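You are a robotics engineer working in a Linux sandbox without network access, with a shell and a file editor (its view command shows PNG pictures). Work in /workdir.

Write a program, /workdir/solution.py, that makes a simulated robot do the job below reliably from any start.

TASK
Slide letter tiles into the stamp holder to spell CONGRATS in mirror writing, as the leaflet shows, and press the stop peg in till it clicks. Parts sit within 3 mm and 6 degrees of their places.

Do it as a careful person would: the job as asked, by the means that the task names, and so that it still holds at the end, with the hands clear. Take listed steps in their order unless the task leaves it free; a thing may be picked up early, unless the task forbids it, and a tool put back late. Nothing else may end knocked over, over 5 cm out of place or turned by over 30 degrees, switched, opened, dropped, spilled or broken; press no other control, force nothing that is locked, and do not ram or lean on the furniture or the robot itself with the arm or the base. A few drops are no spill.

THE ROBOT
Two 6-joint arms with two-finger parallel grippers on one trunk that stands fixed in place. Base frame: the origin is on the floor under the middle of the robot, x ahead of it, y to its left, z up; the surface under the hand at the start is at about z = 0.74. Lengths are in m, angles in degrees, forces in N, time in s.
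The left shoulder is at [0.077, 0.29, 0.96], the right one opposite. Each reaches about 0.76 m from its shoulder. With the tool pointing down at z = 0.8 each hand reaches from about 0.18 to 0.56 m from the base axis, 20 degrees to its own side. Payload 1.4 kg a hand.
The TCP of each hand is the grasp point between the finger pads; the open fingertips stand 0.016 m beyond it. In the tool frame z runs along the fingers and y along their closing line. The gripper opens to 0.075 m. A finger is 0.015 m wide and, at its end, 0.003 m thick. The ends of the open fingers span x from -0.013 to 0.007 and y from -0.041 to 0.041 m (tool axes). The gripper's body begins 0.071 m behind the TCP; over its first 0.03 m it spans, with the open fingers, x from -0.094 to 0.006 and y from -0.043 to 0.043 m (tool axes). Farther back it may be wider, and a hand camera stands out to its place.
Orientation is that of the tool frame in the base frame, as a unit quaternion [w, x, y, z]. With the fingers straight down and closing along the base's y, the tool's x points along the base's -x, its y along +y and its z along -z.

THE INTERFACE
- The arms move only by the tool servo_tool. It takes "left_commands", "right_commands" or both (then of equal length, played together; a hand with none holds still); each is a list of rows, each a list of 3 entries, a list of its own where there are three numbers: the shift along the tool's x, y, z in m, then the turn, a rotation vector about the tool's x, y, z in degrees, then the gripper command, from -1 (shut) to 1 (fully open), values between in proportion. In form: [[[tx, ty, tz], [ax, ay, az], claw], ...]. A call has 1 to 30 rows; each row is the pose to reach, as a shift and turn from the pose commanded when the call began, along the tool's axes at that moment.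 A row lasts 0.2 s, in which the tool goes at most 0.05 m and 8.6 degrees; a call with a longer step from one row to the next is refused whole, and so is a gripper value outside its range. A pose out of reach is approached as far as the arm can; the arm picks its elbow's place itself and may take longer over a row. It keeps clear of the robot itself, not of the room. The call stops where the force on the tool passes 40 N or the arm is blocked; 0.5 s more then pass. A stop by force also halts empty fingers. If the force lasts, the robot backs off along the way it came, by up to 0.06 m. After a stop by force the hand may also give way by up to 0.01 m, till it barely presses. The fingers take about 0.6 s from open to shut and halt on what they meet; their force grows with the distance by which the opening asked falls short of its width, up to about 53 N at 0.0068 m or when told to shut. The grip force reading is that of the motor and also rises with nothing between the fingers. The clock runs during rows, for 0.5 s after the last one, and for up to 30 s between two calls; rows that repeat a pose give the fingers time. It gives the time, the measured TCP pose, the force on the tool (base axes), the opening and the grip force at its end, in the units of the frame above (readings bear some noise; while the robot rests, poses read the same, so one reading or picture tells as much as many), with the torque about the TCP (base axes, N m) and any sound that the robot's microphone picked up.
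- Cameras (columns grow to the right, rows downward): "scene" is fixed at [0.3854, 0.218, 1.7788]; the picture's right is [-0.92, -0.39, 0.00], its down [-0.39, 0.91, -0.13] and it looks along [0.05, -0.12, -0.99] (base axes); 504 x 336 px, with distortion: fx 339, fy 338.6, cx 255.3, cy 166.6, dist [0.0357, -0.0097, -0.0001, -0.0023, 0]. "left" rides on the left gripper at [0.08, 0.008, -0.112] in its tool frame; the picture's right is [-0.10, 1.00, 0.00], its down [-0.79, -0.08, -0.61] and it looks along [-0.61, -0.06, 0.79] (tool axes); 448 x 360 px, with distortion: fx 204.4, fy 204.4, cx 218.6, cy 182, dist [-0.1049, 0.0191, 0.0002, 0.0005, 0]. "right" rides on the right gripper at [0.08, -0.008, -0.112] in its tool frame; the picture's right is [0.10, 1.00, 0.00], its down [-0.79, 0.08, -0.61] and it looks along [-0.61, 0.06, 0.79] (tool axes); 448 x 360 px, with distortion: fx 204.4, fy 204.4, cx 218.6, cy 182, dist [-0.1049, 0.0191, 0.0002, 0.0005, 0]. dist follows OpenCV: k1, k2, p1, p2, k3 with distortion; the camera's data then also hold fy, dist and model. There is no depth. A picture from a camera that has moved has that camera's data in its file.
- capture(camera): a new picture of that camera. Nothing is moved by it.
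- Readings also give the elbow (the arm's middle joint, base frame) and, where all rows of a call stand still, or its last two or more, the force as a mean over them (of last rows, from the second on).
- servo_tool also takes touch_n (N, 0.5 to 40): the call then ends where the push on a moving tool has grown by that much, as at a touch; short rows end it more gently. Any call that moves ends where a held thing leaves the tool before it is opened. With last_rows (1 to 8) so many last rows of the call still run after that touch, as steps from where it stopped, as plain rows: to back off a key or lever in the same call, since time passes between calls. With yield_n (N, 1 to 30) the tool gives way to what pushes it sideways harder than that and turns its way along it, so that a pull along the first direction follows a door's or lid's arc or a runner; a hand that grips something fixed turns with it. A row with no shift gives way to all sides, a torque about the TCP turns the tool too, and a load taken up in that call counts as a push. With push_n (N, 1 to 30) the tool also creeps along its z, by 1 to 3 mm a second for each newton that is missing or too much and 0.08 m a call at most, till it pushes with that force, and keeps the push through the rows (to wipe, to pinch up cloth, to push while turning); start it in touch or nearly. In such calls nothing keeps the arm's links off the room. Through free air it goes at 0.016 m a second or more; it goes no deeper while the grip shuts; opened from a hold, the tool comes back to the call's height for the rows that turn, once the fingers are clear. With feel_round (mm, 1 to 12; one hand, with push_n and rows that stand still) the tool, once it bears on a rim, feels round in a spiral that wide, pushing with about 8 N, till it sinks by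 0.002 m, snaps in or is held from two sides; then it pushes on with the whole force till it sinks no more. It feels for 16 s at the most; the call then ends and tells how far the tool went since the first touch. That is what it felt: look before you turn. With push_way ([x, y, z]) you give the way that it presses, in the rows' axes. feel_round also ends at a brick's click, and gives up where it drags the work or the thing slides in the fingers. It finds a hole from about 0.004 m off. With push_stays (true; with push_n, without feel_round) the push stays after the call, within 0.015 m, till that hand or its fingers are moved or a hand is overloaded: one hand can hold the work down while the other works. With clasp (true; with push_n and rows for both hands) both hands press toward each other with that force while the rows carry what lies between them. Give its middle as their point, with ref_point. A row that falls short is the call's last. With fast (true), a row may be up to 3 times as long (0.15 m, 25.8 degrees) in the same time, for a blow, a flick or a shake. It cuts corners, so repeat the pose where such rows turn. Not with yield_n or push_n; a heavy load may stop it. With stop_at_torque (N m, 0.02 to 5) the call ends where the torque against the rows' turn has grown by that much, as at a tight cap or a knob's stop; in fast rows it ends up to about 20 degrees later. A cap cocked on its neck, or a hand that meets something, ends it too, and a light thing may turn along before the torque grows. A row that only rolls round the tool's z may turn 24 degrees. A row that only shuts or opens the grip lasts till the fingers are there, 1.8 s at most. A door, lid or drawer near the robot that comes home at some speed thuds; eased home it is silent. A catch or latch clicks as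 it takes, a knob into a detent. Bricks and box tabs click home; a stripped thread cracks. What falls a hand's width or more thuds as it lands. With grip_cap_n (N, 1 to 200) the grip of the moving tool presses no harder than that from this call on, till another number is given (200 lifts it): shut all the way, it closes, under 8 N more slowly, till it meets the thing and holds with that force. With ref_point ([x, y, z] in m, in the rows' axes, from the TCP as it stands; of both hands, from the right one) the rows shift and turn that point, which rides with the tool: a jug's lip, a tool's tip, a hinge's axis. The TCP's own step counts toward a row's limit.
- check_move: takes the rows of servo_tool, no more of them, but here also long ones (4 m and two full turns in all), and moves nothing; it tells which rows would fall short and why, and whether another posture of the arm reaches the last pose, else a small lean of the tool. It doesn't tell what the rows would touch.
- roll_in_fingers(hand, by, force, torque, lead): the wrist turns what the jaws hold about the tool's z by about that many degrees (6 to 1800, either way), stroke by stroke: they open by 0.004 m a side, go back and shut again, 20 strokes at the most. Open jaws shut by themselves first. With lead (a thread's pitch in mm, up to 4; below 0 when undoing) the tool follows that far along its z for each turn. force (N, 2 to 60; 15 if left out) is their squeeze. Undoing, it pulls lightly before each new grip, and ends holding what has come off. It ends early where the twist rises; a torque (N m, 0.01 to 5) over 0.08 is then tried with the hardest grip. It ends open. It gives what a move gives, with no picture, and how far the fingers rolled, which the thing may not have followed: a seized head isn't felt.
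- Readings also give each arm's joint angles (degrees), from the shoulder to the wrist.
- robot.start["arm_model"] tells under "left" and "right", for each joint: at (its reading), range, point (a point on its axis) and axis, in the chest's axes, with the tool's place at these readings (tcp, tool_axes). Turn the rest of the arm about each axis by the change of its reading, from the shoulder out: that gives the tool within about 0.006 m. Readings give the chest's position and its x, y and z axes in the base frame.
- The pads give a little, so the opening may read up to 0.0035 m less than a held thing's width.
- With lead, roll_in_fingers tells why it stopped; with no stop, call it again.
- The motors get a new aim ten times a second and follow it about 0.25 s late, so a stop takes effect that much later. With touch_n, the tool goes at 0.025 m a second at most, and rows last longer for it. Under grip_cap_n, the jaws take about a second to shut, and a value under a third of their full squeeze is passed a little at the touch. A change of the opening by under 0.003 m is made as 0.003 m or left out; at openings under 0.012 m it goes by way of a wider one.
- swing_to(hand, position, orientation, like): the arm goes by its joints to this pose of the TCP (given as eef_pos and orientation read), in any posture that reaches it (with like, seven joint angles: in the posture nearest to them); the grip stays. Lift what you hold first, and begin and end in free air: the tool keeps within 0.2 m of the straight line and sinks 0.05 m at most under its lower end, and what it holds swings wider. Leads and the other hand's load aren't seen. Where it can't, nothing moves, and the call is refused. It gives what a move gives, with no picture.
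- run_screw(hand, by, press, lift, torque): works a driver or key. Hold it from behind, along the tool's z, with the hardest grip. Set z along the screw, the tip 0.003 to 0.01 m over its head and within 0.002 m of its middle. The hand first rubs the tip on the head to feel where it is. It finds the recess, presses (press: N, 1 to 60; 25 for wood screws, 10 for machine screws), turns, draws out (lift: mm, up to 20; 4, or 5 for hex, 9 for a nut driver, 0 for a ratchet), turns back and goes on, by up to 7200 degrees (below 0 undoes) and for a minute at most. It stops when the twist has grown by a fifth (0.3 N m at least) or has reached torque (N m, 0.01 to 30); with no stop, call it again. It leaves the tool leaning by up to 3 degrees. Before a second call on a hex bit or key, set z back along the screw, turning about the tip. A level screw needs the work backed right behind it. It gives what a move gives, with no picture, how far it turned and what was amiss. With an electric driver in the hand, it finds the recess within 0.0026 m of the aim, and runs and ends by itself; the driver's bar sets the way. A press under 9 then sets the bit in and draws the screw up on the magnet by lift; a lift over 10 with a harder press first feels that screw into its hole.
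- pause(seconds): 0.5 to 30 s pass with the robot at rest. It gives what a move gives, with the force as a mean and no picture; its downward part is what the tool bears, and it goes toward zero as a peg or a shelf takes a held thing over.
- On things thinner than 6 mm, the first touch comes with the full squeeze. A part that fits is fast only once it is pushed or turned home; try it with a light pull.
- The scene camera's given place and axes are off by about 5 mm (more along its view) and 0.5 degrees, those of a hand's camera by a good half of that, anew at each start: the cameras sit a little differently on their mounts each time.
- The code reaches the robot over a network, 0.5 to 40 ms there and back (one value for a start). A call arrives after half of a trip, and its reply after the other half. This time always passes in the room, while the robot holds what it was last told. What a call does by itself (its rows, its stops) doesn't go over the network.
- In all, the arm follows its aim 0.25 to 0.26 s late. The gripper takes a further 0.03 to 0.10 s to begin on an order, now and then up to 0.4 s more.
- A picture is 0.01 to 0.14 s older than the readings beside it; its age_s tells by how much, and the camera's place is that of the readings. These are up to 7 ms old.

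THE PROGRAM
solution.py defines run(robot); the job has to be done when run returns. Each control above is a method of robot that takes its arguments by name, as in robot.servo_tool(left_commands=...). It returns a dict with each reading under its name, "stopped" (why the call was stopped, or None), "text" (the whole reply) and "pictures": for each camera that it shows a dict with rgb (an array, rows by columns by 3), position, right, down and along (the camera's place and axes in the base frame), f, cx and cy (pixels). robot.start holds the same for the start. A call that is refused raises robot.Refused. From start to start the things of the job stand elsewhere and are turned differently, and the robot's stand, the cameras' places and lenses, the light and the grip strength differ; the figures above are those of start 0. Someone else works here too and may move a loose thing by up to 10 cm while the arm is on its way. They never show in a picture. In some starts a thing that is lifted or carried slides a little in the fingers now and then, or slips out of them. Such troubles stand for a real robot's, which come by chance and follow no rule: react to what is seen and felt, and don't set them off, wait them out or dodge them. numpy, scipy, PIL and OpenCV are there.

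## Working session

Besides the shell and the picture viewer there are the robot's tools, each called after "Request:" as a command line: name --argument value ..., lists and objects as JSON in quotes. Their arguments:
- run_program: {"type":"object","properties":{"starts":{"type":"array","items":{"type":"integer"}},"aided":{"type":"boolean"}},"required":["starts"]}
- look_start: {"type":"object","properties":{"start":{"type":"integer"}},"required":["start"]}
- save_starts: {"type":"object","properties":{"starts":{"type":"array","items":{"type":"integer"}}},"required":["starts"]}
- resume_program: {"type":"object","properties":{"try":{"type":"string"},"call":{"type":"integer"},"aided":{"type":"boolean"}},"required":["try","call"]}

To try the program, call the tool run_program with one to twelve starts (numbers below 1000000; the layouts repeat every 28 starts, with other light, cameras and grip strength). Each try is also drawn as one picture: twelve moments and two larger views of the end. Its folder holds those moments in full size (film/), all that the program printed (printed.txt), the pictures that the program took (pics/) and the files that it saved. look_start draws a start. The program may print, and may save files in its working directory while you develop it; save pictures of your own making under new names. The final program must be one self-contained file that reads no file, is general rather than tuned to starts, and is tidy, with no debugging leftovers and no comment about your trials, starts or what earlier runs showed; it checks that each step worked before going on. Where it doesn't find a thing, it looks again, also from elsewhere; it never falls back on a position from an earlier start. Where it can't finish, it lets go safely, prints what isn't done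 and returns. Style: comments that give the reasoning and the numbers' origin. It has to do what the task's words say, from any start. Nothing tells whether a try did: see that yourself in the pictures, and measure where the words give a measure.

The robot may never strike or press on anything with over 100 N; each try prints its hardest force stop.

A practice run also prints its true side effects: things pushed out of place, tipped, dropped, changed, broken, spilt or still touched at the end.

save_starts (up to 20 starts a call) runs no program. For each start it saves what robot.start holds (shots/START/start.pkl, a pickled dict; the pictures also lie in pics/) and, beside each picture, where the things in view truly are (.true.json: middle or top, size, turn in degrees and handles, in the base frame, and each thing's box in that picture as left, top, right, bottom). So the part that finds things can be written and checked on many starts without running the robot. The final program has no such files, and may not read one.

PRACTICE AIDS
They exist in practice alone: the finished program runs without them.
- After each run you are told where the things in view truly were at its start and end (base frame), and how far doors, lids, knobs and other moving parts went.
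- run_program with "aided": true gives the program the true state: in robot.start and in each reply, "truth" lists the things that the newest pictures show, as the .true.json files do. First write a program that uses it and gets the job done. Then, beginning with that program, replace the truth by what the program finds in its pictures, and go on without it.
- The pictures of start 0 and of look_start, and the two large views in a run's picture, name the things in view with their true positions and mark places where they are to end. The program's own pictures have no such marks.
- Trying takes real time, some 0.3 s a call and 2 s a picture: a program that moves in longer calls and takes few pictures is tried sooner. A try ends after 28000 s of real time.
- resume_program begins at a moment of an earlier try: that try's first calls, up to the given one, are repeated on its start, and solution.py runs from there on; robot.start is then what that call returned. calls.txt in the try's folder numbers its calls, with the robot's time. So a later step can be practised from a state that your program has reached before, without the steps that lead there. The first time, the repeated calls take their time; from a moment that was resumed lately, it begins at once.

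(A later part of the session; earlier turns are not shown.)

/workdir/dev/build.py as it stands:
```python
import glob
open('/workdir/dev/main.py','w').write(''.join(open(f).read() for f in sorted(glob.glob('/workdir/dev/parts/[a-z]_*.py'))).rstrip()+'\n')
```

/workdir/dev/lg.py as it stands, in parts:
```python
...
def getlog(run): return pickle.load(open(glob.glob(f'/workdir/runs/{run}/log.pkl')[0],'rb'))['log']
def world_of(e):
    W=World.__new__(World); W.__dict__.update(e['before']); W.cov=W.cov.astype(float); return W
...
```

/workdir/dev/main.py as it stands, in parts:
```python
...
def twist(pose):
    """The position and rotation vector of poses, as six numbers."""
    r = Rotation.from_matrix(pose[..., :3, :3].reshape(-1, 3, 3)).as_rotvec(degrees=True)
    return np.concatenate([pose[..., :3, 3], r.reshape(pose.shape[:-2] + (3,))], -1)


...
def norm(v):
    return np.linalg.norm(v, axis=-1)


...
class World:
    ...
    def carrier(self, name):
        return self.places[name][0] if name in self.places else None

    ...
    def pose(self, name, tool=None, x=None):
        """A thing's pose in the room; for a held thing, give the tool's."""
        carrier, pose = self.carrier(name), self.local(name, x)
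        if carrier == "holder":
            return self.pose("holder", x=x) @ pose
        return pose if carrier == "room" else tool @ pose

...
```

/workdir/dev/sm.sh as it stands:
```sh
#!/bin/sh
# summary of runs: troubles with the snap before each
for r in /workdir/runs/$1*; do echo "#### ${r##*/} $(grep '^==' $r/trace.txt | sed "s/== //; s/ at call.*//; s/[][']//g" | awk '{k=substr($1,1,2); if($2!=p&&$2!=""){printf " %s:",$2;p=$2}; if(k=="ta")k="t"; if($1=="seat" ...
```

Request:
run_program --starts '[168,169,170,172,174,175,177,178,180,181,182,183]'

```text
start 168: the program ran to its end; ended at 1028 s after 643 calls; force stops 0; side effects: none; picture: runs/043_start168/film.png
truly, at the start (base frame, m): stamp holder middle [0.432, 0.091, 0.751], turned 32.0 degrees; letter s tile middle [0.624, 0.032, 0.752], turned -102.0 degrees; letter t tile middle [0.496, -0.103, 0.752], turned -137.0 degrees; letter a tile middle [0.438, -0.083, 0.752], turned -20.0 degrees; letter r tile middle [0.571, 0.216, 0.752], turned -128.0 degrees; letter g tile middle [0.471, -0.026, 0.752], turned 163.0 degrees; letter n tile middle [0.303, -0.156, 0.752], turned 180.0 degrees; letter o tile middle [0.692, 0.064, 0.752], turned 55.0 degrees; letter c tile middle [0.553, -0.087, 0.752], turned -36.0 degrees; teal stop peg middle [0.283, -0.232, 0.761], turned 175.0 degrees; letter y tile middle [0.368, -0.205, 0.752], turned -119.0 degrees; peg block middle [0.283, -0.232, 0.747], turned -95.0 degrees; letter e tile middle [0.552, 0.078, 0.752], turned -144.0 degrees; red velvet bar middle [0.152, -0.4, 0.753], turned -126.0 degrees; stamp leaflet middle [0.717, -0.166, 0.873], turned -134.0 degrees
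truly, at the end (base frame, m): stamp holder middle [0.432, 0.091, 0.751], turned 32.0 degrees; letter s tile middle [0.355, 0.044, 0.766], turned -148.0 degrees; letter t tile middle [0.374, 0.055, 0.766], turned 32.0 degrees; letter a tile middle [0.392, 0.067, 0.766], turned 32.0 degrees; letter r tile middle [0.411, 0.078, 0.766], turned 32.0 degrees; letter g tile middle [0.429, 0.089, 0.766], turned 32.0 degrees; letter n tile middle [0.448, 0.101, 0.766], turned -148.0 degrees; letter o tile middle [0.466, 0.112, 0.766], turned 32.0 degrees; letter c tile middle [0.485, 0.124, 0.766], turned 32.0 degrees; teal stop peg middle [0.506, 0.137, 0.761], turned -66.0 degrees; peg block middle [0.284, -0.232, 0.747], turned -95.0 degrees; red velvet bar middle [0.152, -0.4, 0.753], turned -126.0 degrees; letter y tile middle [0.368, -0.205, 0.752], turned -119.0 degrees

start 169: the program ran to its end; ended at 899 s after 516 calls; force stops 0; side effects: none; picture: runs/043_start169/film.png
truly, at the start (base frame, m): stamp holder middle [0.38, -0.078, 0.751], turned -137.0 degrees; letter s tile middle [0.554, -0.036, 0.752], turned -119.0 degrees; letter t tile middle [0.291, 0.021, 0.752], turned 179.0 degrees; letter a tile middle [0.339, 0.056, 0.752], turned 118.0 degrees; letter r tile middle [0.604, 0.027, 0.752], turned -130.0 degrees; letter g tile middle [0.529, 0.126, 0.752], turned 11.0 degrees; letter n tile middle [0.462, -0.111, 0.752], turned -164.0 degrees; letter o tile middle [0.213, -0.142, 0.752], turned 65.0 degrees; letter c tile middle [0.41, 0.062, 0.752], turned 165.0 degrees; teal stop peg middle [0.23, -0.263, 0.761], turned 147.0 degrees; letter y tile middle [0.332, -0.24, 0.752], turned -119.0 degrees; peg block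 middle [0.23, -0.263, 0.747], turned -123.0 degrees; letter e tile middle [0.516, 0.042, 0.752], turned -144.0 degrees; stamp leaflet middle [0.545, -0.334, 0.873], turned -127.0 degrees
truly, at the end (base frame, m): stamp holder middle [0.38, -0.078, 0.751], turned -137.0 degrees; letter s tile middle [0.445, -0.017, 0.766], turned -137.0 degrees; letter t tile middle [0.429, -0.031, 0.766], turned -137.0 degrees; letter a tile middle [0.413, -0.046, 0.766], turned -137.0 degrees; letter r tile middle [0.397, -0.061, 0.766], turned -137.0 degrees; letter g tile middle [0.382, -0.076, 0.766], turned -137.0 degrees; letter n tile middle [0.366, -0.091, 0.766], turned 43.0 degrees; letter o tile middle [0.35, -0.106, 0.766], turned 43.0 degrees; letter c tile middle [0.334, -0.121, 0.766], turned -137.0 degrees; teal stop peg middle [0.316, -0.137, 0.761], turned 162.0 degrees; stamp leaflet middle [0.545, -0.334, 0.873], turned -127.0 degrees; letter y tile middle [0.332, -0.24, 0.752], turned -119.0 degrees; peg block middle [0.232, -0.263, 0.747], turned -123.0 degrees

start 170: the program ran to its end; ended at 787 s after 458 calls; force stops 0; side effects: none; picture: runs/043_start170/film.png
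truly, at the start (base frame, m): stamp holder middle [0.275, 0.116, 0.751], turned -76.0 degrees; letter s tile middle [0.459, 0.249, 0.752], turned -76.0 degrees; letter t tile middle [0.279, -0.111, 0.752], turned -109.0 degrees; letter a tile middle [0.466, -0.021, 0.752], turned -159.0 degrees; letter r tile middle [0.36, 0.133, 0.752], turned -178.0 degrees; letter g tile middle [0.532, -0.143, 0.752], turned 72.0 degrees; letter n tile middle [0.511, 0.183, 0.752], turned -102.0 degrees; letter o tile middle [0.442, 0.321, 0.752], turned -158.0 degrees; letter c tile middle [0.562, 0.151, 0.752], turned -18.0 degrees; teal stop peg middle [0.323, -0.173, 0.761], turned -172.0 degrees; peg block middle [0.323, -0.173, 0.747], turned -82.0 degrees; letter y tile middle [0.455, -0.085, 0.752], turned -74.0 degrees; letter e tile middle [0.385, 0.245, 0.752], turned -99.0 degrees; lemon bar middle [0.35, -0.375, 0.753], turned -94.0 degrees; red velvet bar middle [0.44, -0.375, 0.753], turned -81.0 degrees
truly, at the end (base frame, m): stamp holder middle [0.275, 0.116, 0.751], turned -76.0 degrees; letter s tile middle [0.254, 0.203, 0.766], turned -76.0 degrees; letter t tile middle [0.259, 0.182, 0.766], turned -76.0 degrees; letter a tile middle [0.265, 0.161, 0.766], turned -76.0 degrees; letter r tile middle [0.27, 0.14, 0.766], turned -76.0 degrees; letter g tile middle [0.275, 0.119, 0.766], turned -76.0 degrees; letter n tile middle [0.28, 0.097, 0.766], turned -77.0 degrees; letter o tile middle [0.442, 0.321, 0.752], turned -158.0 degrees; letter c tile middle [0.562, 0.151, 0.752], turned -18.0 degrees; teal stop peg middle [0.323, -0.173, 0.761], turned -172.0 degrees; lemon bar middle [0.35, -0.375, 0.753], turned -94.0 degrees; letter e tile middle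 [0.385, 0.245, 0.752], turned -99.0 degrees; brownie middle [0.345, -0.465, 0.753], turned -85.0 degrees; red velvet bar middle [0.44, -0.375, 0.753], turned -81.0 degrees; peg block middle [0.323, -0.173, 0.747], turned -82.0 degrees; blondie middle [0.435, -0.465, 0.753], turned -98.0 degrees
truly, parts that move: pink box inner wall turns from 90 (shut) to 0 (open) degrees: -0 at the start, -0 to -0 on the way, -0 at the end
O is out of reach
O is out of reach
O is out of reach
O is out of reach
O is out of reach
O is out of reach
O is out of reach
O is out of reach
Not put in: O, C, peg

start 172: the program ran to its end; ended at 1011 s after 595 calls; force stops 0; side effects: none; picture: runs/043_start172/film.png
truly, at the start (base frame, m): stamp holder middle [0.508, 0.036, 0.751], turned -139.0 degrees; letter s tile middle [0.692, 0.061, 0.752], turned -125.0 degrees; letter t tile middle [0.578, -0.095, 0.752], turned 7.0 degrees; letter a tile middle [0.621, -0.009, 0.752], turned 113.0 degrees; letter r tile middle [0.519, 0.143, 0.752], turned -43.0 degrees; letter g tile middle [0.633, 0.193, 0.752], turned 26.0 degrees; letter n tile middle [0.432, -0.102, 0.752], turned -170.0 degrees; letter o tile middle [0.565, 0.188, 0.752], turned 45.0 degrees; letter c tile middle [0.375, 0.036, 0.752], turned -69.0 degrees; teal stop peg middle [0.328, -0.024, 0.761], turned 154.0 degrees; peg block middle [0.328, -0.024, 0.747], turned -116.0 degrees; letter y tile middle [0.474, -0.17, 0.752], turned -119.0 degrees; lemon bar middle [0.194, -0.301, 0.753], turned -139.0 degrees; red velvet bar middle [0.258, -0.364, 0.753], turned -126.0 degrees; blondie middle [0.191, -0.424, 0.753], turned -143.0 degrees; stamp leaflet middle [0.701, -0.29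, 0.873], turned -147.0 degrees
truly, at the end (base frame, m): stamp holder middle [0.508, 0.036, 0.751], turned -139.0 degrees; letter s tile middle [0.576, 0.095, 0.766], turned -139.0 degrees; letter t tile middle [0.56, 0.081, 0.766], turned -139.0 degrees; letter a tile middle [0.543, 0.067, 0.766], turned -139.0 degrees; letter r tile middle [0.526, 0.053, 0.766], turned -139.0 degrees; letter g tile middle [0.51, 0.039, 0.766], turned -139.0 degrees; letter n tile middle [0.494, 0.024, 0.766], turned 41.0 degrees; letter o tile middle [0.477, 0.01, 0.766], turned 41.0 degrees; letter c tile middle [0.46, -0.004, 0.766], turned -139.0 degrees; teal stop peg middle [0.442, -0.02, 0.761], turned 149.0 degrees; red velvet bar middle [0.258, -0.364, 0.753], turned -126.0 degrees; lemon bar middle [0.194, -0.301, 0.753], turned -139.0 degrees; blondie middle [0.191, -0.424, 0.753], turned -143.0 degrees; letter y tile middle [0.474, -0.17, 0.752], turned -119.0 degrees

start 174: the program ran to its end; ended at 986 s after 570 calls; force stops 0; side effects: none; picture: runs/043_start174/film.png
truly, at the start (base frame, m): stamp holder middle [0.525, 0.024, 0.751], turned 135.0 degrees; letter s tile middle [0.692, 0.139, 0.752], turned -130.0 degrees; letter t tile middle [0.485, 0.192, 0.752], turned -40.0 degrees; letter a tile middle [0.23, -0.117, 0.752], turned 121.0 degrees; letter r tile middle [0.612, 0.052, 0.752], turned 6.0 degrees; letter g tile middle [0.51, -0.157, 0.752], turned 33.0 degrees; letter n tile middle [0.332, 0.015, 0.752], turned -115.0 degrees; letter o tile middle [0.424, 0.168, 0.752], turned -13.0 degrees; letter c tile middle [0.587, 0.203, 0.752], turned -117.0 degrees; teal stop peg middle [0.31, -0.109, 0.761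], turned 139.0 degrees; red velvet bar middle [0.223, -0.329, 0.753], turned -126.0 degrees; blondie middle [0.156, -0.389, 0.753], turned -143.0 degrees; lemon bar middle [0.159, -0.265, 0.753], turned -139.0 degrees; pink box left front ear middle [0.086, -0.546, 0.741], turned to -0.0 degrees (shut 90.0, open 0.0); pink box front wall middle [0.01, -0.471, 0.741], turned to -0.0 degrees (shut 90.0, open 0.0); letter e tile middle [0.622, 0.148, 0.752], turned -144.0 degrees
truly, at the end (base frame, m): stamp holder middle [0.525, 0.024, 0.751], turned 135.0 degrees; letter s tile middle [0.589, -0.04, 0.766], turned -45.0 degrees; letter t tile middle [0.574, -0.024, 0.766], turned 135.0 degrees; letter a tile middle [0.558, -0.009, 0.766], turned 135.0 degrees; letter r tile middle [0.542, 0.006, 0.766], turned 135.0 degrees; letter g tile middle [0.527, 0.021, 0.766], turned 135.0 degrees; letter n tile middle [0.511, 0.037, 0.766], turned -45.0 degrees; letter o tile middle [0.496, 0.052, 0.766], turned 135.0 degrees; letter c tile middle [0.48, 0.067, 0.766], turned 135.0 degrees; teal stop peg middle [0.463, 0.084, 0.761], turned -175.0 degrees; red velvet bar middle [0.223, -0.329, 0.753], turned -126.0 degrees; blondie middle [0.156, -0.389, 0.753], turned -143.0 degrees; lemon bar middle [0.159, -0.265, 0.753], turned -139.0 degrees; peg block middle [0.309, -0.108, 0.747], turned -130.0 degrees; letter y tile middle [0.438, -0.134, 0.752], turned -119.0 degrees
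truly, parts that move: pink box left front ear turns from 90 (shut) to 0 (open) degrees: -0 at the start, -0 to -0 on the way, -0 at the end; pink box front wall turns from 90 (shut) to 0 (open) degrees: -0 at the start, -0 to -0 on the way, -0 at the end
R is not where it should be

start 175: the program ran to its end; ended at 1354 s after 780 calls; force stops 0; side effects: none; picture: runs/043_start175/film.png
truly, at the start (base frame, m): stamp holder middle [0.627, 0.096, 0.751], turned -31.0 degrees; letter s tile middle [0.464, -0.039, 0.752], turned -97.0 degrees; letter t tile middle [0.271, -0.117, 0.752], turned -110.0 degrees; letter a tile middle [0.533, -0.014, 0.752], turned -72.0 degrees; letter r tile middle [0.227, -0.025, 0.752], turned 124.0 degrees; letter g tile middle [0.395, 0.113, 0.752], turned -82.0 degrees; letter n tile middle [0.382, -0.114, 0.752], turned -140.0 degrees; letter o tile middle [0.39, -0.213, 0.752], turned 130.0 degrees; letter c tile middle [0.283, -0.054, 0.752], turned -84.0 degrees; teal stop peg middle [0.278, -0.275, 0.761], turned 145.0 degrees; letter y tile middle [0.332, -0.24, 0.752], turned -119.0 degrees; peg block middle [0.278, -0.275, 0.747], turned -125.0 degrees; letter e tile middle [0.516, 0.042, 0.752], turned -144.0 degrees; stamp leaflet middle [0.678, -0.24, 0.873], turned -143.0 degrees
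truly, at the end (base frame, m): stamp holder middle [0.509, 0.109, 0.751], turned -38.0 degrees; letter s tile middle [0.438, 0.165, 0.766], turned -38.0 degrees; letter t tile middle [0.456, 0.151, 0.766], turned -38.0 degrees; letter a tile middle [0.473, 0.138, 0.766], turned -38.0 degrees; letter r tile middle [0.49, 0.124, 0.766], turned -38.0 degrees; letter g tile middle [0.507, 0.11, 0.766], turned -38.0 degrees; letter n tile middle [0.524, 0.097, 0.766], turned -38.0 degrees; letter o tile middle [0.541, 0.083, 0.766], turned 142.0 degrees; letter c tile middle [0.558, 0.07, 0.766], turned -38.0 degrees; teal stop peg middle [0.577, 0.055, 0.761], turned -162.0 degrees; peg block middle [0.277, -0.274, 0.747], turned -126.0 degrees; letter y tile middle [0.332, -0.24, 0.752], turned -119.0 degrees
truly, parts that move: pink box inner wall turns from 90 (shut) to 0 (open) degrees: -0 at the start, -0 to -0 on the way, -0 at the end
holder is not where it should be
peg is not where it should be
the holder cannot be put back
the holder cannot be put back
the holder cannot be put back
the holder cannot be put back
the holder cannot be put back
the holder cannot be put back
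the holder cannot be put back
the holder cannot be put back
The holder is loaded, but not back where it stood

start 177: the program ran to its end; ended at 1255 s after 766 calls; force stops 2, the hardest at 40 N; side effects: none; picture: runs/043_start177/film.png
truly, at the start (base frame, m): stamp holder middle [0.438, -0.023, 0.751], turned -139.0 degrees; letter s tile middle [0.585, -0.002, 0.752], turned -122.0 degrees; letter t tile middle [0.308, -0.009, 0.752], turned 112.0 degrees; letter a tile middle [0.62, -0.05, 0.752], turned -20.0 degrees; letter r tile middle [0.388, 0.077, 0.752], turned 64.0 degrees; letter g tile middle [0.463, 0.158, 0.752], turned -164.0 degrees; letter n tile middle [0.658, 0.034, 0.752], turned 167.0 degrees; letter o tile middle [0.349, 0.042, 0.752], turned -176.0 degrees; letter c tile middle [0.547, -0.129, 0.752], turned -139.0 degrees; teal stop peg middle [0.258, -0.185, 0.761], turned 116.0 degrees; peg block middle [0.258, -0.185, 0.747], turned -154.0 degrees; letter y tile middle [0.368, -0.205, 0.752], turned -119.0 degrees; letter e tile middle [0.552, 0.078, 0.752], turned -144.0 degrees; stamp leaflet middle [0.674, -0.252, 0.873], turned -136.0 degrees
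truly, at the end (base frame, m): stamp holder middle [0.438, -0.023, 0.751], turned -139.0 degrees; letter s tile middle [0.505, 0.037, 0.766], turned -139.0 degrees; letter t tile middle [0.489, 0.022, 0.766], turned -139.0 degrees; letter a tile middle [0.473, 0.008, 0.766], turned -139.0 degrees; letter r tile middle [0.457, -0.007, 0.766], turned -139.0 degrees; letter g tile middle [0.44, -0.021, 0.766], turned -139.0 degrees; letter n tile middle [0.424, -0.035, 0.766], turned 41.0 degrees; letter o tile middle [0.407, -0.05, 0.766], turned -139.0 degrees; letter c tile middle [0.391, -0.064, 0.766], turned -139.0 degrees; teal stop peg middle [0.372, -0.08, 0.761], turned 97.0 degrees; letter y tile middle [0.368, -0.205, 0.752], turned -119.0 degrees; red velvet bar middle [0.152, -0.4, 0.753], turned -126.0 degrees; peg block middle [0.258, -0.185, 0.747], turned -154.0 degrees; blondie middle [0.085, -0.46, 0.753], turned -143.0 degrees
stopped in row 5 (left hand): the force on the tool passed its limit at 40 N (the readings are from after the stop); the commanded pose is now the measured one
the fingers missed A
the fingers missed A
stopped in row 3 (left hand): the force on the tool passed its limit at 40 N (the readings are from after the stop); the commanded pose is now the measured one

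start 178: the program ran to its end; ended at 1030 s after 630 calls; force stops 0; side effects: none; picture: runs/043_start178/film.png
truly, at the start (base frame, m): stamp holder middle [0.395, -0.086, 0.751], turned -33.0 degrees; letter s tile middle [0.649, -0.035, 0.752], turned -110.0 degrees; letter t tile middle [0.445, 0.041, 0.752], turned -128.0 degrees; letter a tile middle [0.337, -0.2, 0.752], turned -155.0 degrees; letter r tile middle [0.705, 0.097, 0.752], turned -4.0 degrees; letter g tile middle [0.499, 0.081, 0.752], turned -179.0 degrees; letter n tile middle [0.525, -0.227, 0.752], turned -79.0 degrees; letter o tile middle [0.26, -0.113, 0.752], turned 146.0 degrees; letter c tile middle [0.554, -0.178, 0.752], turned -102.0 degrees; teal stop peg middle [0.25, -0.245, 0.761], turned 127.0 degrees; peg block middle [0.25, -0.245, 0.747], turned -143.0 degrees; letter y tile middle [0.403, -0.24, 0.752], turned -119.0 degrees; red velvet bar middle [0.187, -0.435, 0.753], turned -126.0 degrees; stamp leaflet middle [0.667, -0.304, 0.873], turned -132.0 degrees; blondie middle [0.12, -0.495, 0.753], turned -143.0 degrees
truly, at the end (base frame, m): stamp holder middle [0.395, -0.086, 0.751], turned -33.0 degrees; letter s tile middle [0.319, -0.037, 0.766], turned 147.0 degrees; letter t tile middle [0.338, -0.049, 0.766], turned -33.0 degrees; letter a tile middle [0.356, -0.061, 0.766], turned -33.0 degrees; letter r tile middle [0.375, -0.073, 0.766], turned -33.0 degrees; letter g tile middle [0.393, -0.084, 0.766], turned -33.0 degrees; letter n tile middle [0.411, -0.096, 0.766], turned -33.0 degrees; letter o tile middle [0.43, -0.108, 0.766], turned 147.0 degrees; letter c tile middle [0.448, -0.12, 0.766], turned -33.0 degrees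; teal stop peg middle [0.468, -0.133, 0.761], turned 66.0 degrees; peg block middle [0.251, -0.244, 0.747], turned -143.0 degrees; red velvet bar middle [0.187, -0.435, 0.753], turned -126.0 degrees; letter y tile middle [0.403, -0.24, 0.752], turned -119.0 degrees; blondie middle [0.12, -0.495, 0.753], turned -143.0 degrees
truly, parts that move: pink box inner wall turns from 90 (shut) to 0 (open) degrees: -0 at the start, -0 to -0 on the way, -0 at the end; pink box wall top turns from 90 (shut) to 0 (open) degrees: -0 at the start, -0 to -0 on the way, -0 at the end
the way to T has changed

start 180: the program ran to its end; ended at 946 s after 585 calls; force stops 0; side effects: none; picture: runs/043_start180/film.png
truly, at the start (base frame, m): stamp holder middle [0.328, 0.013, 0.751], turned -148.0 degrees; letter s tile middle [0.572, -0.009, 0.752], turned -150.0 degrees; letter t tile middle [0.37, -0.079, 0.752], turned 179.0 degrees; letter a tile middle [0.206, -0.076, 0.752], turned 8.0 degrees; letter r tile middle [0.469, -0.235, 0.752], turned 68.0 degrees; letter g tile middle [0.49, -0.084, 0.752], turned 104.0 degrees; letter n tile middle [0.44, -0.141, 0.752], turned -129.0 degrees; letter o tile middle [0.524, -0.202, 0.752], turned 51.0 degrees; letter c tile middle [0.447, 0.176, 0.752], turned 38.0 degrees; teal stop peg middle [0.188, -0.203, 0.761], turned 169.0 degrees; letter y tile middle [0.332, -0.24, 0.752], turned -119.0 degrees; peg block middle [0.188, -0.203, 0.747], turned -101.0 degrees; letter e tile middle [0.516, 0.042, 0.752], turned -144.0 degrees; stamp leaflet middle [0.637, -0.297, 0.873], turned -132.0 degrees
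truly, at the end (base frame, m): stamp holder middle [0.328, 0.013, 0.751], turned -148.0 degrees; letter s tile middle [0.404, 0.061, 0.766], turned 32.0 degrees; letter t tile middle [0.385, 0.05, 0.766], turned -148.0 degrees; letter a tile middle [0.367, 0.038, 0.766], turned -148.0 degrees; letter r tile middle [0.348, 0.026, 0.766], turned -148.0 degrees; letter g tile middle [0.33, 0.015, 0.766], turned -148.0 degrees; letter n tile middle [0.312, 0.003, 0.766], turned -148.0 degrees; letter o tile middle [0.293, -0.009, 0.766], turned -148.0 degrees; letter c tile middle [0.275, -0.02, 0.766], turned -148.0 degrees; teal stop peg middle [0.254, -0.034, 0.761], turned -159.0 degrees; letter y tile middle [0.332, -0.24, 0.752], turned -119.0 degrees; peg block middle [0.189, -0.203, 0.747], turned -101.0 degrees; red velvet bar middle [0.117, -0.435, 0.753], turned -126.0 degrees
truly, parts that move: pink box inner wall turns from 90 (shut) to 0 (open) degrees: -0 at the start, -0 to -0 on the way, -0 at the end
the left hand fell short

start 181: the program ran to its end; ended at 1029 s after 614 calls; force stops 0; side effects: none; picture: runs/043_start181/film.png
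truly, at the start (base frame, m): stamp holder middle [0.4, -0.087, 0.751], turned -48.0 degrees; letter s tile middle [0.618, 0.083, 0.752], turned -124.0 degrees; letter t tile middle [0.564, -0.134, 0.752], turned 151.0 degrees; letter a tile middle [0.509, 0.056, 0.752], turned -139.0 degrees; letter r tile middle [0.646, 0.18, 0.752], turned 117.0 degrees; letter g tile middle [0.545, -0.001, 0.752], turned 63.0 degrees; letter n tile middle [0.492, -0.22, 0.752], turned 142.0 degrees; letter o tile middle [0.448, -0.041, 0.752], turned -145.0 degrees; letter c tile middle [0.445, 0.107, 0.752], turned -148.0 degrees; teal stop peg middle [0.263, -0.221, 0.761], turned 135.0 degrees; letter y tile middle [0.403, -0.24, 0.752], turned -119.0 degrees; peg block middle [0.263, -0.221, 0.747], turned -135.0 degrees; red velvet bar middle [0.187, -0.435, 0.753], turned -126.0 degrees; letter e tile middle [0.587, 0.042, 0.752], turned -144.0 degrees; stamp leaflet middle [0.705, -0.287, 0.873], turned -117.0 degrees
truly, at the end (base frame, m): stamp holder middle [0.4, -0.087, 0.751], turned -48.0 degrees; letter s tile middle [0.34, -0.019, 0.766], turned 132.0 degrees; letter t tile middle [0.354, -0.036, 0.766], turned -48.0 degrees; letter a tile middle [0.369, -0.052, 0.766], turned -48.0 degrees; letter r tile middle [0.383, -0.068, 0.766], turned -48.0 degrees; letter g tile middle [0.398, -0.084, 0.766], turned -48.0 degrees; letter n tile middle [0.412, -0.101, 0.766], turned 132.0 degrees; letter o tile middle [0.427, -0.117, 0.766], turned 132.0 degrees; letter c tile middle [0.442, -0.133, 0.766], turned -48.0 degrees; teal stop peg middle [0.458, -0.151, 0.761], turned 27.0 degrees; peg block middle [0.263, -0.22, 0.747], turned -135.0 degrees; red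 velvet bar middle [0.187, -0.435, 0.753], turned -126.0 degrees; letter y tile middle [0.403, -0.24, 0.752], turned -119.0 degrees; blondie middle [0.12, -0.495, 0.753], turned -143.0 degrees

start 182: the program ran to its end; ended at 990 s after 573 calls; force stops 0; side effects: none; picture: runs/043_start182/film.png
truly, at the start (base frame, m): stamp holder middle [0.388, 0.014, 0.751], turned -125.0 degrees; letter s tile middle [0.642, 0.019, 0.752], turned -132.0 degrees; letter t tile middle [0.498, -0.131, 0.752], turned -159.0 degrees; letter a tile middle [0.211, -0.077, 0.752], turned 49.0 degrees; letter r tile middle [0.482, -0.008, 0.752], turned -89.0 degrees; letter g tile middle [0.591, -0.055, 0.752], turned -59.0 degrees; letter n tile middle [0.533, -0.033, 0.752], turned -20.0 degrees; letter o tile middle [0.285, -0.272, 0.752], turned 76.0 degrees; letter c tile middle [0.424, -0.128, 0.752], turned -172.0 degrees; teal stop peg middle [0.237, -0.175, 0.761], turned 152.0 degrees; letter y tile middle [0.368, -0.205, 0.752], turned -119.0 degrees; peg block middle [0.237, -0.175, 0.747], turned -118.0 degrees; stamp leaflet middle [0.592, -0.331, 0.873], turned -140.0 degrees; letter e tile middle [0.552, 0.078, 0.752], turned -144.0 degrees
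truly, at the end (base frame, m): stamp holder middle [0.388, 0.014, 0.751], turned -125.0 degrees; letter s tile middle [0.44, 0.087, 0.766], turned -125.0 degrees; letter t tile middle [0.428, 0.069, 0.766], turned -125.0 degrees; letter a tile middle [0.415, 0.051, 0.766], turned -125.0 degrees; letter r tile middle [0.402, 0.034, 0.766], turned -125.0 degrees; letter g tile middle [0.39, 0.016, 0.766], turned -125.0 degrees; letter n tile middle [0.377, -0.002, 0.766], turned 55.0 degrees; letter o tile middle [0.364, -0.02, 0.766], turned 55.0 degrees; letter c tile middle [0.352, -0.037, 0.766], turned -125.0 degrees; teal stop peg middle [0.337, -0.057, 0.761], turned 177.0 degrees; letter y tile middle [0.368, -0.205, 0.752], turned -119.0 degrees; peg block middle [0.237, -0.175, 0.747], turned -118.0 degrees; stamp leaflet middle [0.592, -0.331, 0.873], turned -140.0 degrees
truly, parts that move: pink box inner wall turns from 90 (shut) to 0 (open) degrees: -0 at the start, -0 to -0 on the way, -0 at the end; pink box wall top turns from 90 (shut) to 0 (open) degrees: -0 at the start, -0 to -0 on the way, -0 at the end; pink box front wall turns from 90 (shut) to 0 (open) degrees: -0 at the start, -0 to -0 on the way, -0 at the end
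the way to G has changed

start 183: the program ran to its end; ended at 1155 s after 657 calls; force stops 0; side effects: none; picture: runs/043_start183/film.png
truly, at the start (base frame, m): stamp holder middle [0.472, 0.013, 0.751], turned -140.0 degrees; letter s tile middle [0.626, -0.023, 0.752], turned -91.0 degrees; letter t tile middle [0.37, 0.11, 0.752], turned 95.0 degrees; letter a tile middle [0.48, 0.141, 0.752], turned 165.0 degrees; letter r tile middle [0.314, 0.044, 0.752], turned 48.0 degrees; letter g tile middle [0.55, 0.198, 0.752], turned 98.0 degrees; letter n tile middle [0.591, -0.077, 0.752], turned -133.0 degrees; letter o tile middle [0.676, 0.087, 0.752], turned -60.0 degrees; letter c tile middle [0.436, -0.22, 0.752], turned 131.0 degrees; teal stop peg middle [0.277, -0.093, 0.761], turned 159.0 degrees; peg block middle [0.277, -0.093, 0.747], turned -111.0 degrees; letter y tile middle [0.438, -0.134, 0.752], turned -119.0 degrees; lemon bar middle [0.159, -0.265, 0.753], turned -139.0 degrees; red velvet bar middle [0.223, -0.329, 0.753], turned -126.0 degrees; letter e tile middle [0.622, 0.148, 0.752], turned -144.0 degrees; stamp leaflet middle [0.687, -0.248, 0.873], turned -133.0 degrees
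truly, at the end (base frame, m): stamp holder middle [0.529, 0.004, 0.751], turned -127.0 degrees; letter s tile middle [0.584, 0.076, 0.766], turned -127.0 degrees; letter t tile middle [0.57, 0.058, 0.766], turned -127.0 degrees; letter a tile middle [0.557, 0.041, 0.766], turned -127.0 degrees; letter r tile middle [0.544, 0.024, 0.766], turned -127.0 degrees; letter g tile middle [0.531, 0.006, 0.766], turned -127.0 degrees; letter n tile middle [0.518, -0.011, 0.766], turned -127.0 degrees; letter o tile middle [0.505, -0.029, 0.766], turned -127.0 degrees; letter c tile middle [0.491, -0.046, 0.766], turned -127.0 degrees; teal stop peg middle [0.477, -0.065, 0.761], turned 121.0 degrees; red velvet bar middle [0.223, -0.329, 0.753], turned -126.0 degrees; blondie middle [0.156, -0.389, 0.753], turned -143.0 degrees; lemon bar middle [0.159, -0.265, 0.753], turned -139.0 degrees
truly, parts that move: pink box inner wall turns from 90 (shut) to 0 (open) degrees: -0 at the start, -0 to -0 on the way, -0 at the end
holder is not where it should be
```

```bash
cd /workdir; sh dev/sm.sh 043
```

```text
#### 043_start168 su, S:t,s,st,t,s,p, T:t,s,st,t,s,p, A:t,s,p, R:t,s,st,t,s,p, G:t,s,p, N:t,s,p, O:t,s,st,t,s,p, C:t,s,p, peg:t,s,pr,
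  call 635 servo_tool ['heard: snap']
end {}
cpu 54 calls 643
#### 043_start169 su, S:t,s,p, T:t,s,p, A:t,s,p, R:t,s,p, G:t,s,p, N:t,s,p, O:t,s,p, C:t,s,p, peg:t,s,pr,
  call 509 servo_tool ['heard: snap']
end {}
cpu 46 calls 516
#### 043_start170 su, S:t,s,p, T:t,s,p, A:t,s,p, R:t,s,p, G:se,t,s,st,t,s,p, N:t,s,p, O:t,dr,re,t,dr,re,t,dr,re,t,dr,re,t,dr,re,t,dr,re,t,dr,re,t,dr,re,
 416 slide l N w54.0 share 1.00 h 0.97 est [19.3 0.3 14. 0. 0. 0.3]  << O is out of reach
 421 recover l w54.0  << O is out of reach
 426 recover l w54.0  << O is out of reach
 431 recover l w54.0  << O is out of reach
 436 recover l w54.0  << O is out of reach
 441 recover l w54.0  << O is out of reach
 446 recover l w54.0  << O is out of reach
 451 recover l w54.0  << O is out of reach
end {}
cpu 47 calls 458
#### 043_start172 su, S:t,s,p, T:t,s,st,t,s,p, A:t,s,p, R:t,s,p, G:t,s,p, N:t,s,p, O:t,s,p, C:t,s,p, peg:t,s,pr,
  call 587 servo_tool ['heard: snap']
end {}
cpu 52 calls 595
#### 043_start174 su, S:se,t,dr,t,s,p, T:t,s,p, A:t,s,p, R:t,re,se,t,s,p, G:t,s,p, N:t,s,p, O:t,s,p, C:t,s,p, peg:t,s,pr,
 270 approach l R w54.3 share 0.00 h 0.91 est [ -41.3 -81.2 0. -0. -0. -129.5]  << R ?
  call 562 servo_tool ['heard: snap']
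end {}
cpu 50 calls 570
#### 043_start175 su,H,re,su,H, S:t,s,p, T:t,s,p, A:t,s,p, R:t,s,st,t,s,p, G:t,s,p, N:t,s,p, O:t,s,p, C:t,s,p, peg:t,s,pr,re,se,re,re,re,re,re,re,re,re,
 69 approach l holder w75.0 share 0.06 h 0.06 est [ 0. 0. 0. 0. 0. -0.]  << holder ?
  call 721 servo_tool ['heard: snap']
 726 let_go l peg w38.2 share 0.00 h 0.82 est [87.1 0. 6. 0. 0. -0. ]  << peg ?
end {}
cpu 82 calls 780
#### 043_start177 su, S:t,s,p, T:t,s,p, A:t,re,t,re,se,t,re,se,t,re,t,s,p, R:t,s,p, G:t,s,p, N:t,s,p, O:t,s,p, C:t,s,p, peg:t,s,pr,
  call 192 servo_tool ['stopped in row 5 (left hand): the force on the tool passed its limit at 40 N (the readings are from after the stop); the comma
 189 approach l A w53.8 share 0.93 h -1.00 est [-119.5 141. 0. 0. 0. 119.2]  << stopped in row 5 (left hand): the force
 218 approach l A w53.8 share 0.77 h -1.00 est [-119.5 141. 0. 0. 0. 119. ]  << the fingers missed A
 278 approach l A w54.0 share 0.97 h -1.00 est [-119.9 140.3 0. 0. 0. 119.2]  << the fingers missed A
  call 330 servo_tool ['stopped in row 3 (left hand): the force on the tool passed its limit at 40 N (the readings are from after the stop); the comma
 327 approach l A w54.2 share 0.95 h -1.00 est [-120.3 140.8 0. 0. 0. 118.9]  << stopped in row 3 (left hand): the force
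  call 758 servo_tool ['heard: snap']
end {}
cpu 55 calls 766
#### 043_start178 su, S:t,s,st,t,s,p, T:t,re,t,s,p, A:t,s,p, R:se,t,s,st,t,s,p, G:t,s,st,t,s,p, N:t,s,p, O:t,s,p, C:t,s,p, peg:t,s,pr,
 145 approach r T w53.5 share 0.98 h 0.88 est [ -65.9 55.4 0. -0. -0. -117.9]  << the way to T has changed
  call 622 servo_tool ['heard: snap']
end {}
cpu 55 calls 630
#### 043_start180 su, S:t,s,p,re,p, T:t,s,p, A:t,s,st,t,s,p, R:t,s,p, G:t,s,p, N:t,s,p, O:t,s,p, C:t,s,p, peg:t,s,pr,
  call 103 servo_tool ["left hand out of reach, approached as far as the arm can: row 3 (row 3: the arm would meet the robot's body; short by 0.003 m 
  call 105 servo_tool ["left hand out of reach, approached as far as the arm can: row 4 (row 4: the arm would meet the robot's body; short by 0.004 m 
  call 107 servo_tool ["left hand out of reach, approached as far as the arm can: row 2 (row 2: the arm would meet the robot's body; short by 0.004 m 
  call 109 servo_tool ["left hand out of reach, approached as far as the arm can: row 1 (row 1: the arm would meet the robot's body; short by 0.005 m 
 101 slide l S w54.2 share 1.00 h 0.88 est [104.5 1.5 14. 0. 0. 0.9]  << the left hand fell short
end {}
cpu 46 calls 585
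#### 043_start181 su, S:t,s,p, T:t,s,st,t,s,p, A:t,s,st,t,s,p, R:se,t,s,st,t,s,p, G:t,s,p, N:t,s,p, O:t,s,p, C:t,s,st,t,s,p, peg:t,s,pr,
  call 606 servo_tool ['heard: snap']
end {}
cpu 59 calls 614
#### 043_start182 su, S:t,s,p, T:t,s,p, A:t,s,p, R:t,s,p, G:t,re,t,s,p, N:t,s,p, O:t,s,p, C:t,s,p, peg:t,s,pr,
 310 approach r G w53.9 share 0.96 h -1.00 est [-39.5 270.8 0. 0. 0. 55.3]  << the way to G has changed
  call 565 servo_tool ['heard: snap']
end {}
cpu 50 calls 573
#### 043_start183 su, S:t,s,re,su,s,p, T:t,s,p, A:t,s,st,t,s,p, R:t,s,p, G:t,s,st,t,s,p, N:t,s,p, O:t,dr,t,s,p, C:t,s,p, peg:t,s,pr,
 88 seat l S w20.9 share 0.92 h 0.38 est [ 99.3 -2.5 39.3 0.3 -1.3 -179.1]  << holder ?
  call 649 servo_tool ['heard: snap']
end {}
cpu 65 calls 657
```

```bash
cd /workdir; head -3 runs/043_start170/trace.txt; echo; grep -v "^ *[0-9]* \(approach\|seat\|slide\|let_go\|take\) . [STARGNOC] " runs/043_start175/trace.txt | cut -c1-170 | grep -v "^== \(take\|seat\|slide\)" | head -50; cat dev/lg.py; cat dev/t31.py
```

```text
== survey [] at call 0
   wall 0 [ -1.7 100.    0. ] 453.89497977319166 missing {'G'}
== take ['S'] at call 59

== survey [] at call 0
   wall 0 [70.7 70.7  0. ] 604.2104881663186 missing set()
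== draw [] at call 62
  69 approach l holder w75.0 share 0.06 h 0.06 est [ 0.  0.  0.  0.  0. -0.]  F [-4.5  2.2 -0.3] strain [-0.3  0.3 -0.8  0.4  0.1  0.2]
!! trouble holder is not where it should be
== recover [] at call 69
  74 recover l  w75.0  F [-1.3  0.4  0. ] strain [ 0.1 -0.2  0.1 -0.1  0.  -0. ]
== survey [] at call 74
   wall 0 [69.5 71.9  0. ] 600.1325668045587 missing set()
== draw [] at call 133
 140 approach l holder w75.0 share 0.84 h 0.84 est [-0.  0.  0.  0.  0.  0.]  F [ 0.  -0.6  0. ] strain [-0.3 -0.2 -0.2  0.1 -0.1  0.1]
 144 approach l holder w75.0 share 0.93 h 0.93 est [ 0. -0.  0.  0.  0. -0.]  F [-0.7 -0.2  1.3] strain [-0.1  1.5  0.9 -0.9 -0.  -0.4]
 147 approach l holder w75.0 share 0.92 h 0.92 est [0. 0. 0. 0. 0. 0.]  F [0.3 0.2 1.4] strain [-0.4  1.5  1.2 -1.3 -0.  -0.3]
 164 draw l  w74.8  F [ 0.1  1.  -2.9] strain [ 0.  -1.8 -1.3  1.2  0.   0.2]
== stand_down ['R'] at call 380
 383 stand_down r R w20.8 share 1.00 h 0.90 est [ -55.  -199.4   24.6   -0.4    0.8  -91.4]  F [ 0.1 -0.5  1.1] strain [-0.1  1.2  0.8 -0.7  0.5 -0.6]
 388 stand_down r R w37.8 share 1.00 h 0.67 est [ -53.3 -199.5    0.    -0.    -0.   -91.1]  F [ 0.2 -0.7 -1.7] strain [ 0.1 -1.7 -0.9  0.6 -0.5  0.1]
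 688 approach l peg w54.0 share 1.00 h -1.00 est [  54.9 -443.6    6.     0.     0.    37.8]  F [-1.5  3.3 -1.3] strain [-0.2  0.4 -0.9  0.8  0.6  0.3]
 693 approach l peg w54.0 share 1.00 h -1.00 est [  54.9 -443.6    6.     0.     0.    37.8]  F [ 0.7 -0.5  1.4] strain [ 0.2  1.6  0.9 -1.2  0.2  0.2]
 697 take l peg w20.3 share 1.00 h -1.00 inhand [16.6 -0.1 33.8]  F [ 0.5 -1.  -1.7] strain [-0.1 -2.4 -1.2  1.2 -0.   0.1]
 701 seat l peg w20.3 share 0.95 h 0.90 est [91.4 -5.1 41.3 -0.1 -0.2 -0.3]  F [0.8 0.3 1.1] strain [ 0.3  1.7  0.4 -0.6 -0.1 -0.1]
 704 seat l peg w20.3 share 0.94 h 0.82 est [90.5 -2.2 19.7  0.   0.3 -0.2]  F [ 0.7 -0.8  2.7] strain [ 0.4  1.6  1.  -1.5  0.1  0.5]
 709 seat l peg w20.3 share 1.00 h 0.86 est [85.5 -1.1 15.  -0.5  0.1 -7.3]  F [-0.2  0.1  0.9] strain [ 0.3  1.4  0.4 -1.4  0.7 -1. ]
 712 seat l peg w20.3 share 1.00 h 0.94 est [88.   0.5 16.2  0.  -0.5 -7.8]  F [ 2.6 -2.1 -1.4] strain [ 0.3 -2.3  0.5 -1.   0.7  0.8]
 715 seat l peg w20.3 share 1.00 h 0.86 est [87.   0.1 11.9 -0.8 -0.   0.2]  F [1.6 0.6 4.8] strain [-0.4  0.6  1.4 -1.6 -1.2 -0.4]
== press ['peg'] at call 715
  call 721 servo_tool ['heard: snap']
 726 let_go l peg w38.2 share 0.00 h 0.82 est [87.1  0.   6.   0.   0.  -0. ]  F [-0.4  0.  -1.3] strain [-0.1 -2.2 -1.2  1.1  0.1  0. ]
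!! trouble peg is not where it should be
== recover [] at call 726
 731 recover l  w38.2  F [ 1.3 -1.1  0. ] strain [ 0.1 -0.2  0.2 -0.1  0.1  0.1]
== search ['peg'] at call 731
 735 search l peg w38.2  F [ 0.2  0.  -2. ] strain [-0.2 -0.8 -0.1  0.4 -0.8  0.5]
 737 search l peg w38.2 share 1.00 h 0.67 est [87.2 -0.   5.8  0.   0.   0. ]  F [ 0.5 -0.9 -0.1] strain [-0.2 -0.8 -0.1  0.4 -0.8  0.5]
== recover [] at call 737
 742 recover l  w38.2  F [ 0.7 -0.8  0.4] strain [ 0.1 -0.   0.1 -0.1  0.1 -0. ]
== recover [] at call 742
 747 recover l  w38.2  F [0.5 1.  0.5] strain [-0.  -0.  -0.   0.1  0.   0. ]
== recover [] at call 747
 752 recover l  w38.2  F [ 0.3 -0.5  0.3] strain [ 0.   0.   0.   0.1  0.  -0. ]
== recover [] at call 752
 757 recover l  w38.2  F [-0.4 -0.5 -0.6] strain [ 0. -0. -0. -0. -0.  0.]
== recover [] at call 757
 762 recover l  w38.2  F [ 0.6 -0.7 -0.1] strain [-0.   0.  -0.   0.1  0.   0. ]
== recover [] at call 762
 767 recover l  w38.2  F [ 0.5 -1.6 -0.6] strain [-0.  -0.1  0.1  0.1  0.   0. ]
== recover [] at call 767
 772 recover l  w38.2  F [ 1.3 -1.3  1. ] strain [ 0.  -0.   0.1  0.1  0.   0. ]
== recover [] at call 772
 777 recover l  w38.2  F [ 0.9 -1.4  0.4] strain [ 0.  -0.1  0.1  0.1  0.   0. ]
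from data import *
np.set_printoptions(precision=1)
def getlog(run): return pickle.load(open(glob.glob(f'/workdir/runs/{run}/log.pkl')[0],'rb'))['log']
def world_of(e):
    W=World.__new__(World); W.__dict__.update(e['before']); W.cov=W.cov.astype(float); return W
import types
def pic_of(e): return Picture(e['data'],types.SimpleNamespace(hand=e['hand'],q=e['q'],aim=e['aim'],width=e['width']))
from t9 import *
np.set_printoptions(precision=0)
import multiprocessing as mp
def angles(t):
    z=t[:3,2]; return 'tilt%.0f'%np.degrees(np.arccos(-z[2]))
def one(s):
    W,T,P=true_world(s); out=[]; t0=time.time()
    h0=P.hardship(T['holder']); d=P.handier(); out.append('H%.1f'%h0)
    if d is not None: out.append(f'DRAW {(d-T["holder"])[:2,3]} H{P.hardship(d):.1f} {time.time()-t0:.0f}s'); P.vacated.extend(apply(T['holder'],HOLDER.corners)); W.put('holder',d,flat(1,1))
    H=W.pose('holder')
    for i,n in enumerate([*WORD,'peg']):
        if n not in T: continue
        g=P.grip(n)
        if not g:
            try:
                way=P.way_in(n); h,t=P.poise(n,T[n][:3,3]+LETTER_Z*Z-4*unit(way),way); o=f'{n} drag {h[0]} {way[:2]} {angles(t)} blind{P.blind(h,np.array([t,t@BACK]),n).any()}'; P.overlook(h,W.joints(h,t),n)
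                W.put(n,frame(way)@T[n],flat(1,1)); o+=' ok' if P.grip(n) else ' AGAIN'
            except Trouble as e: o=str(e)+'!!!'
            out.append(o)
        elif np.isinf(P.seating(g[0],n,g[1][None])).all(): out.append(n+' via')
        P.vacated.append(T[n][:3,3])
        if n!='peg':
            W.put(n,frame((SET_X,0,FLOOR)),flat(1,1),'holder')
            if i in (0,7):
                h,pu=P.push(n); k=np.argmin(np.abs(PUSHERS[0]-pu).sum((1,2))); y,t,l=combinations(range(0, 360, 15), range(-30, 46, 15), range(-30, 31, 15))[:,k]
            W.put(n,frame((PLACES[n],0,FLOOR)),flat(1,1),'holder')
            if i in (0,7):
                q=W.joints(h,raised(W.pose(n)@pu,35)); spot=W.pose(n)[:3,3]+PINCH; t1=time.time(); tl=P.overlook(h,q,n); ray=(tl@W.lens(h))[:3,3]-spot
                0 if PUSHERS[1][k]<1.2 else out.append(f'{n} push {h[0]} {y:.0f},{t:.0f},{l:.0f} c{PUSHERS[1][k]:.1f} look el{np.degrees(np.arcsin(unit(ray)[2])):.0f} d{norm(ray):.0f} dq{norm(W.joints(h,tl)-q):.0f}')
        elif g:
            c=P.seating(g[0],n,g[1][None])[:,0]; t=P.seats(n)[c.argmin()]@g[1]
            out.append('peg %s %s yaw %.0f tilt %.0f cost %.1f gap %.1f %.0fs'%(g[0][0],'',heading(t@turn(Y,180)),np.degrees(np.arcsin((t@turn(Y,180))[2,0])),c.min(),P.clearance((H@t)[None],22,skip=['peg','holder'])[0],time.time()-t0))
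    if d is not None: out.append('back '+str([bool(P.haul(frame(k*unit((d-T['holder'])[:3,3]))@T['holder'])) for k in (0,15,30)]))
    return f'{s} '+' | '.join(out)
with mp.Pool(2) as p:
    for o in p.map(one,[int(a) for a in sys.argv[1:]] or range(28)): print(o)
```

View /workdir/runs/043_start170/film.png

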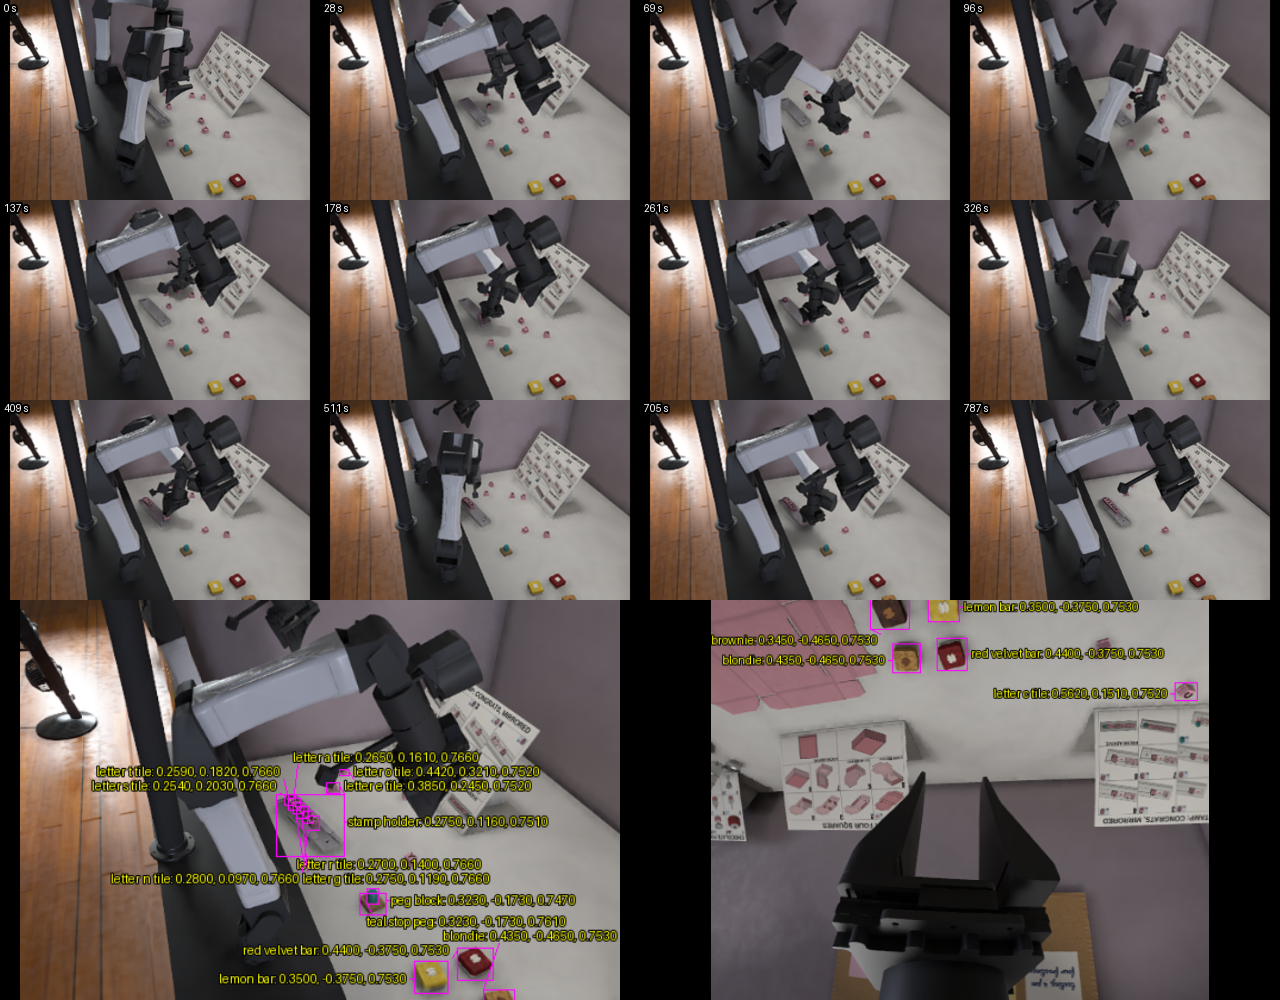

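```bash
cd /workdir/dev; cat > t70.py <<'E'
from lg import *
import sys
run,name=sys.argv[1],sys.argv[2]
last=None
for e in getlog(run):
    if e['kind']=='snap':
        W=world_of(e)
        p=twist(W.pose(name))[[0,1,2,5]] if W.carrier(name)=='room' else np.zeros(4)
        if last is None or norm(p-last)>6: print('before',e['n'],e['where'],e['hand'],W.carrier(name),p,np.sqrt(W.cov.diagonal()[W.slot[name]])[:2]); last=p
E
python t70.py 043_start170 O; cat data.py | head -40; cat show.py
```

```text
before 7 survey left None [0. 0. 0. 0.] [0. 0.]
before 10 survey left room [445.7 324.9   0.   24.1] [16.  13.4]
before 16 survey left room [434.5 322.    0.   22.3] [11.   8.3]
before 303 search right room [770.2  -6.2   0.   71.3] [6.1 3.8]
import sys,pickle,glob,time; sys.path.insert(0,'/workdir/dev')
import build
from main import *
np.set_printoptions(suppress=True,precision=2,linewidth=200)
def truths(tr):
    T={}
    for t in tr:
        n=t['name']; n=n[7].upper() if 'tile' in n else {'stamp holder':'holder','teal stop peg':'peg'}.get(n)
        if n: T[n]=frame([t['centre'][0]*1e3,t['centre'][1]*1e3,round(t['foot_top_z'][0]*1e3-740)],t['yaw']*Z)
    return T
def survey(run):
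    log=pickle.load(open(f'/workdir/runs/{run}/log.pkl','rb')); T={}
    if isinstance(log,dict): log=log['log']
    else: log=[dict(hand=e['arm'],q=read_joints(e['arm'],e['last']),aim=e['qc'],reply=e['last'],pic=e['r']['pictures'][e['cam']],truth=e['r']['truth'],width=e['last'][e['arm']+'_grip_width']*1e3) for e in log if e['kind']=='cap' and e['cam']==e['arm']]
    for e in log: T={**T,**truths(e['truth'])}; e['T']=T
    for e in log: e['T']={**T,**e['T']}; e['P']=Picture(e['pic'],e['hand'],e['q'],e['aim'],e['width'])
    return log
RUNS=[r.split('/')[-1] for r in sorted(glob.glob('/workdir/runs/01[23]_*'))]
def told(p): return frame(room(p['position']),Rotation.from_matrix(np.array([p['right'],p['down'],p['along']]).T).as_rotvec(degrees=True))
from lg import *
import cv2
# usage: show.py run n1 n2 ...   draws the sought edges of the named thing (green: found, red: missed)
def panel(e,sc=5,half=45,name=None):
    W=world_of(e); P=pic_of(e); sh=W.update(P); name=name or e['name']
    poses=W.in_camera(P,W.x); rgb=np.asarray(e['data']['rgb'],np.uint8)[...,::-1]
    c=P.project(apply(poses[name],np.array([[0,0,10.]])))[0] if name in poses else P.size/2
    M=np.array([[-sc,0,sc*(half+c[0])],[0,-sc,sc*(half+c[1])]],float)
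    raw=cv2.warpAffine(rgb,M,(2*half*sc,2*half*sc),flags=cv2.INTER_CUBIC); im=raw.copy()
    def dot(p,col,r=2):
        for u in p: cv2.circle(im,tuple(np.round(M@[*u,1]).astype(int)),r,col,-1)
    for n in poses:
        for kind,pts,sp in W.outline(P,n,poses): dot(P.project(apply(poses[n],pts)),(0,0,255) if n==name else (0,128,255),3 if n==name else 2)
        m,s=W.trace(P,n,poses,0)
        if s: dot(m[2],(0,255,0))
    cv2.putText(im,f"{e['n']} {e['where']} {name} {sh.get(name,-1):.2f}",(4,16),0,0.55,(0,255,255),1)
    return np.vstack([raw,im])
if __name__=='__main__':
    ims=[]
    for a in sys.argv[1:]:
        if '_' in a: L={e['n']:e for e in getlog(a) if e['kind']=='snap'}
        else: ims.append(panel(L[int(a)]))
    cv2.imwrite('/workdir/dev/m.png',np.hstack(ims))
```

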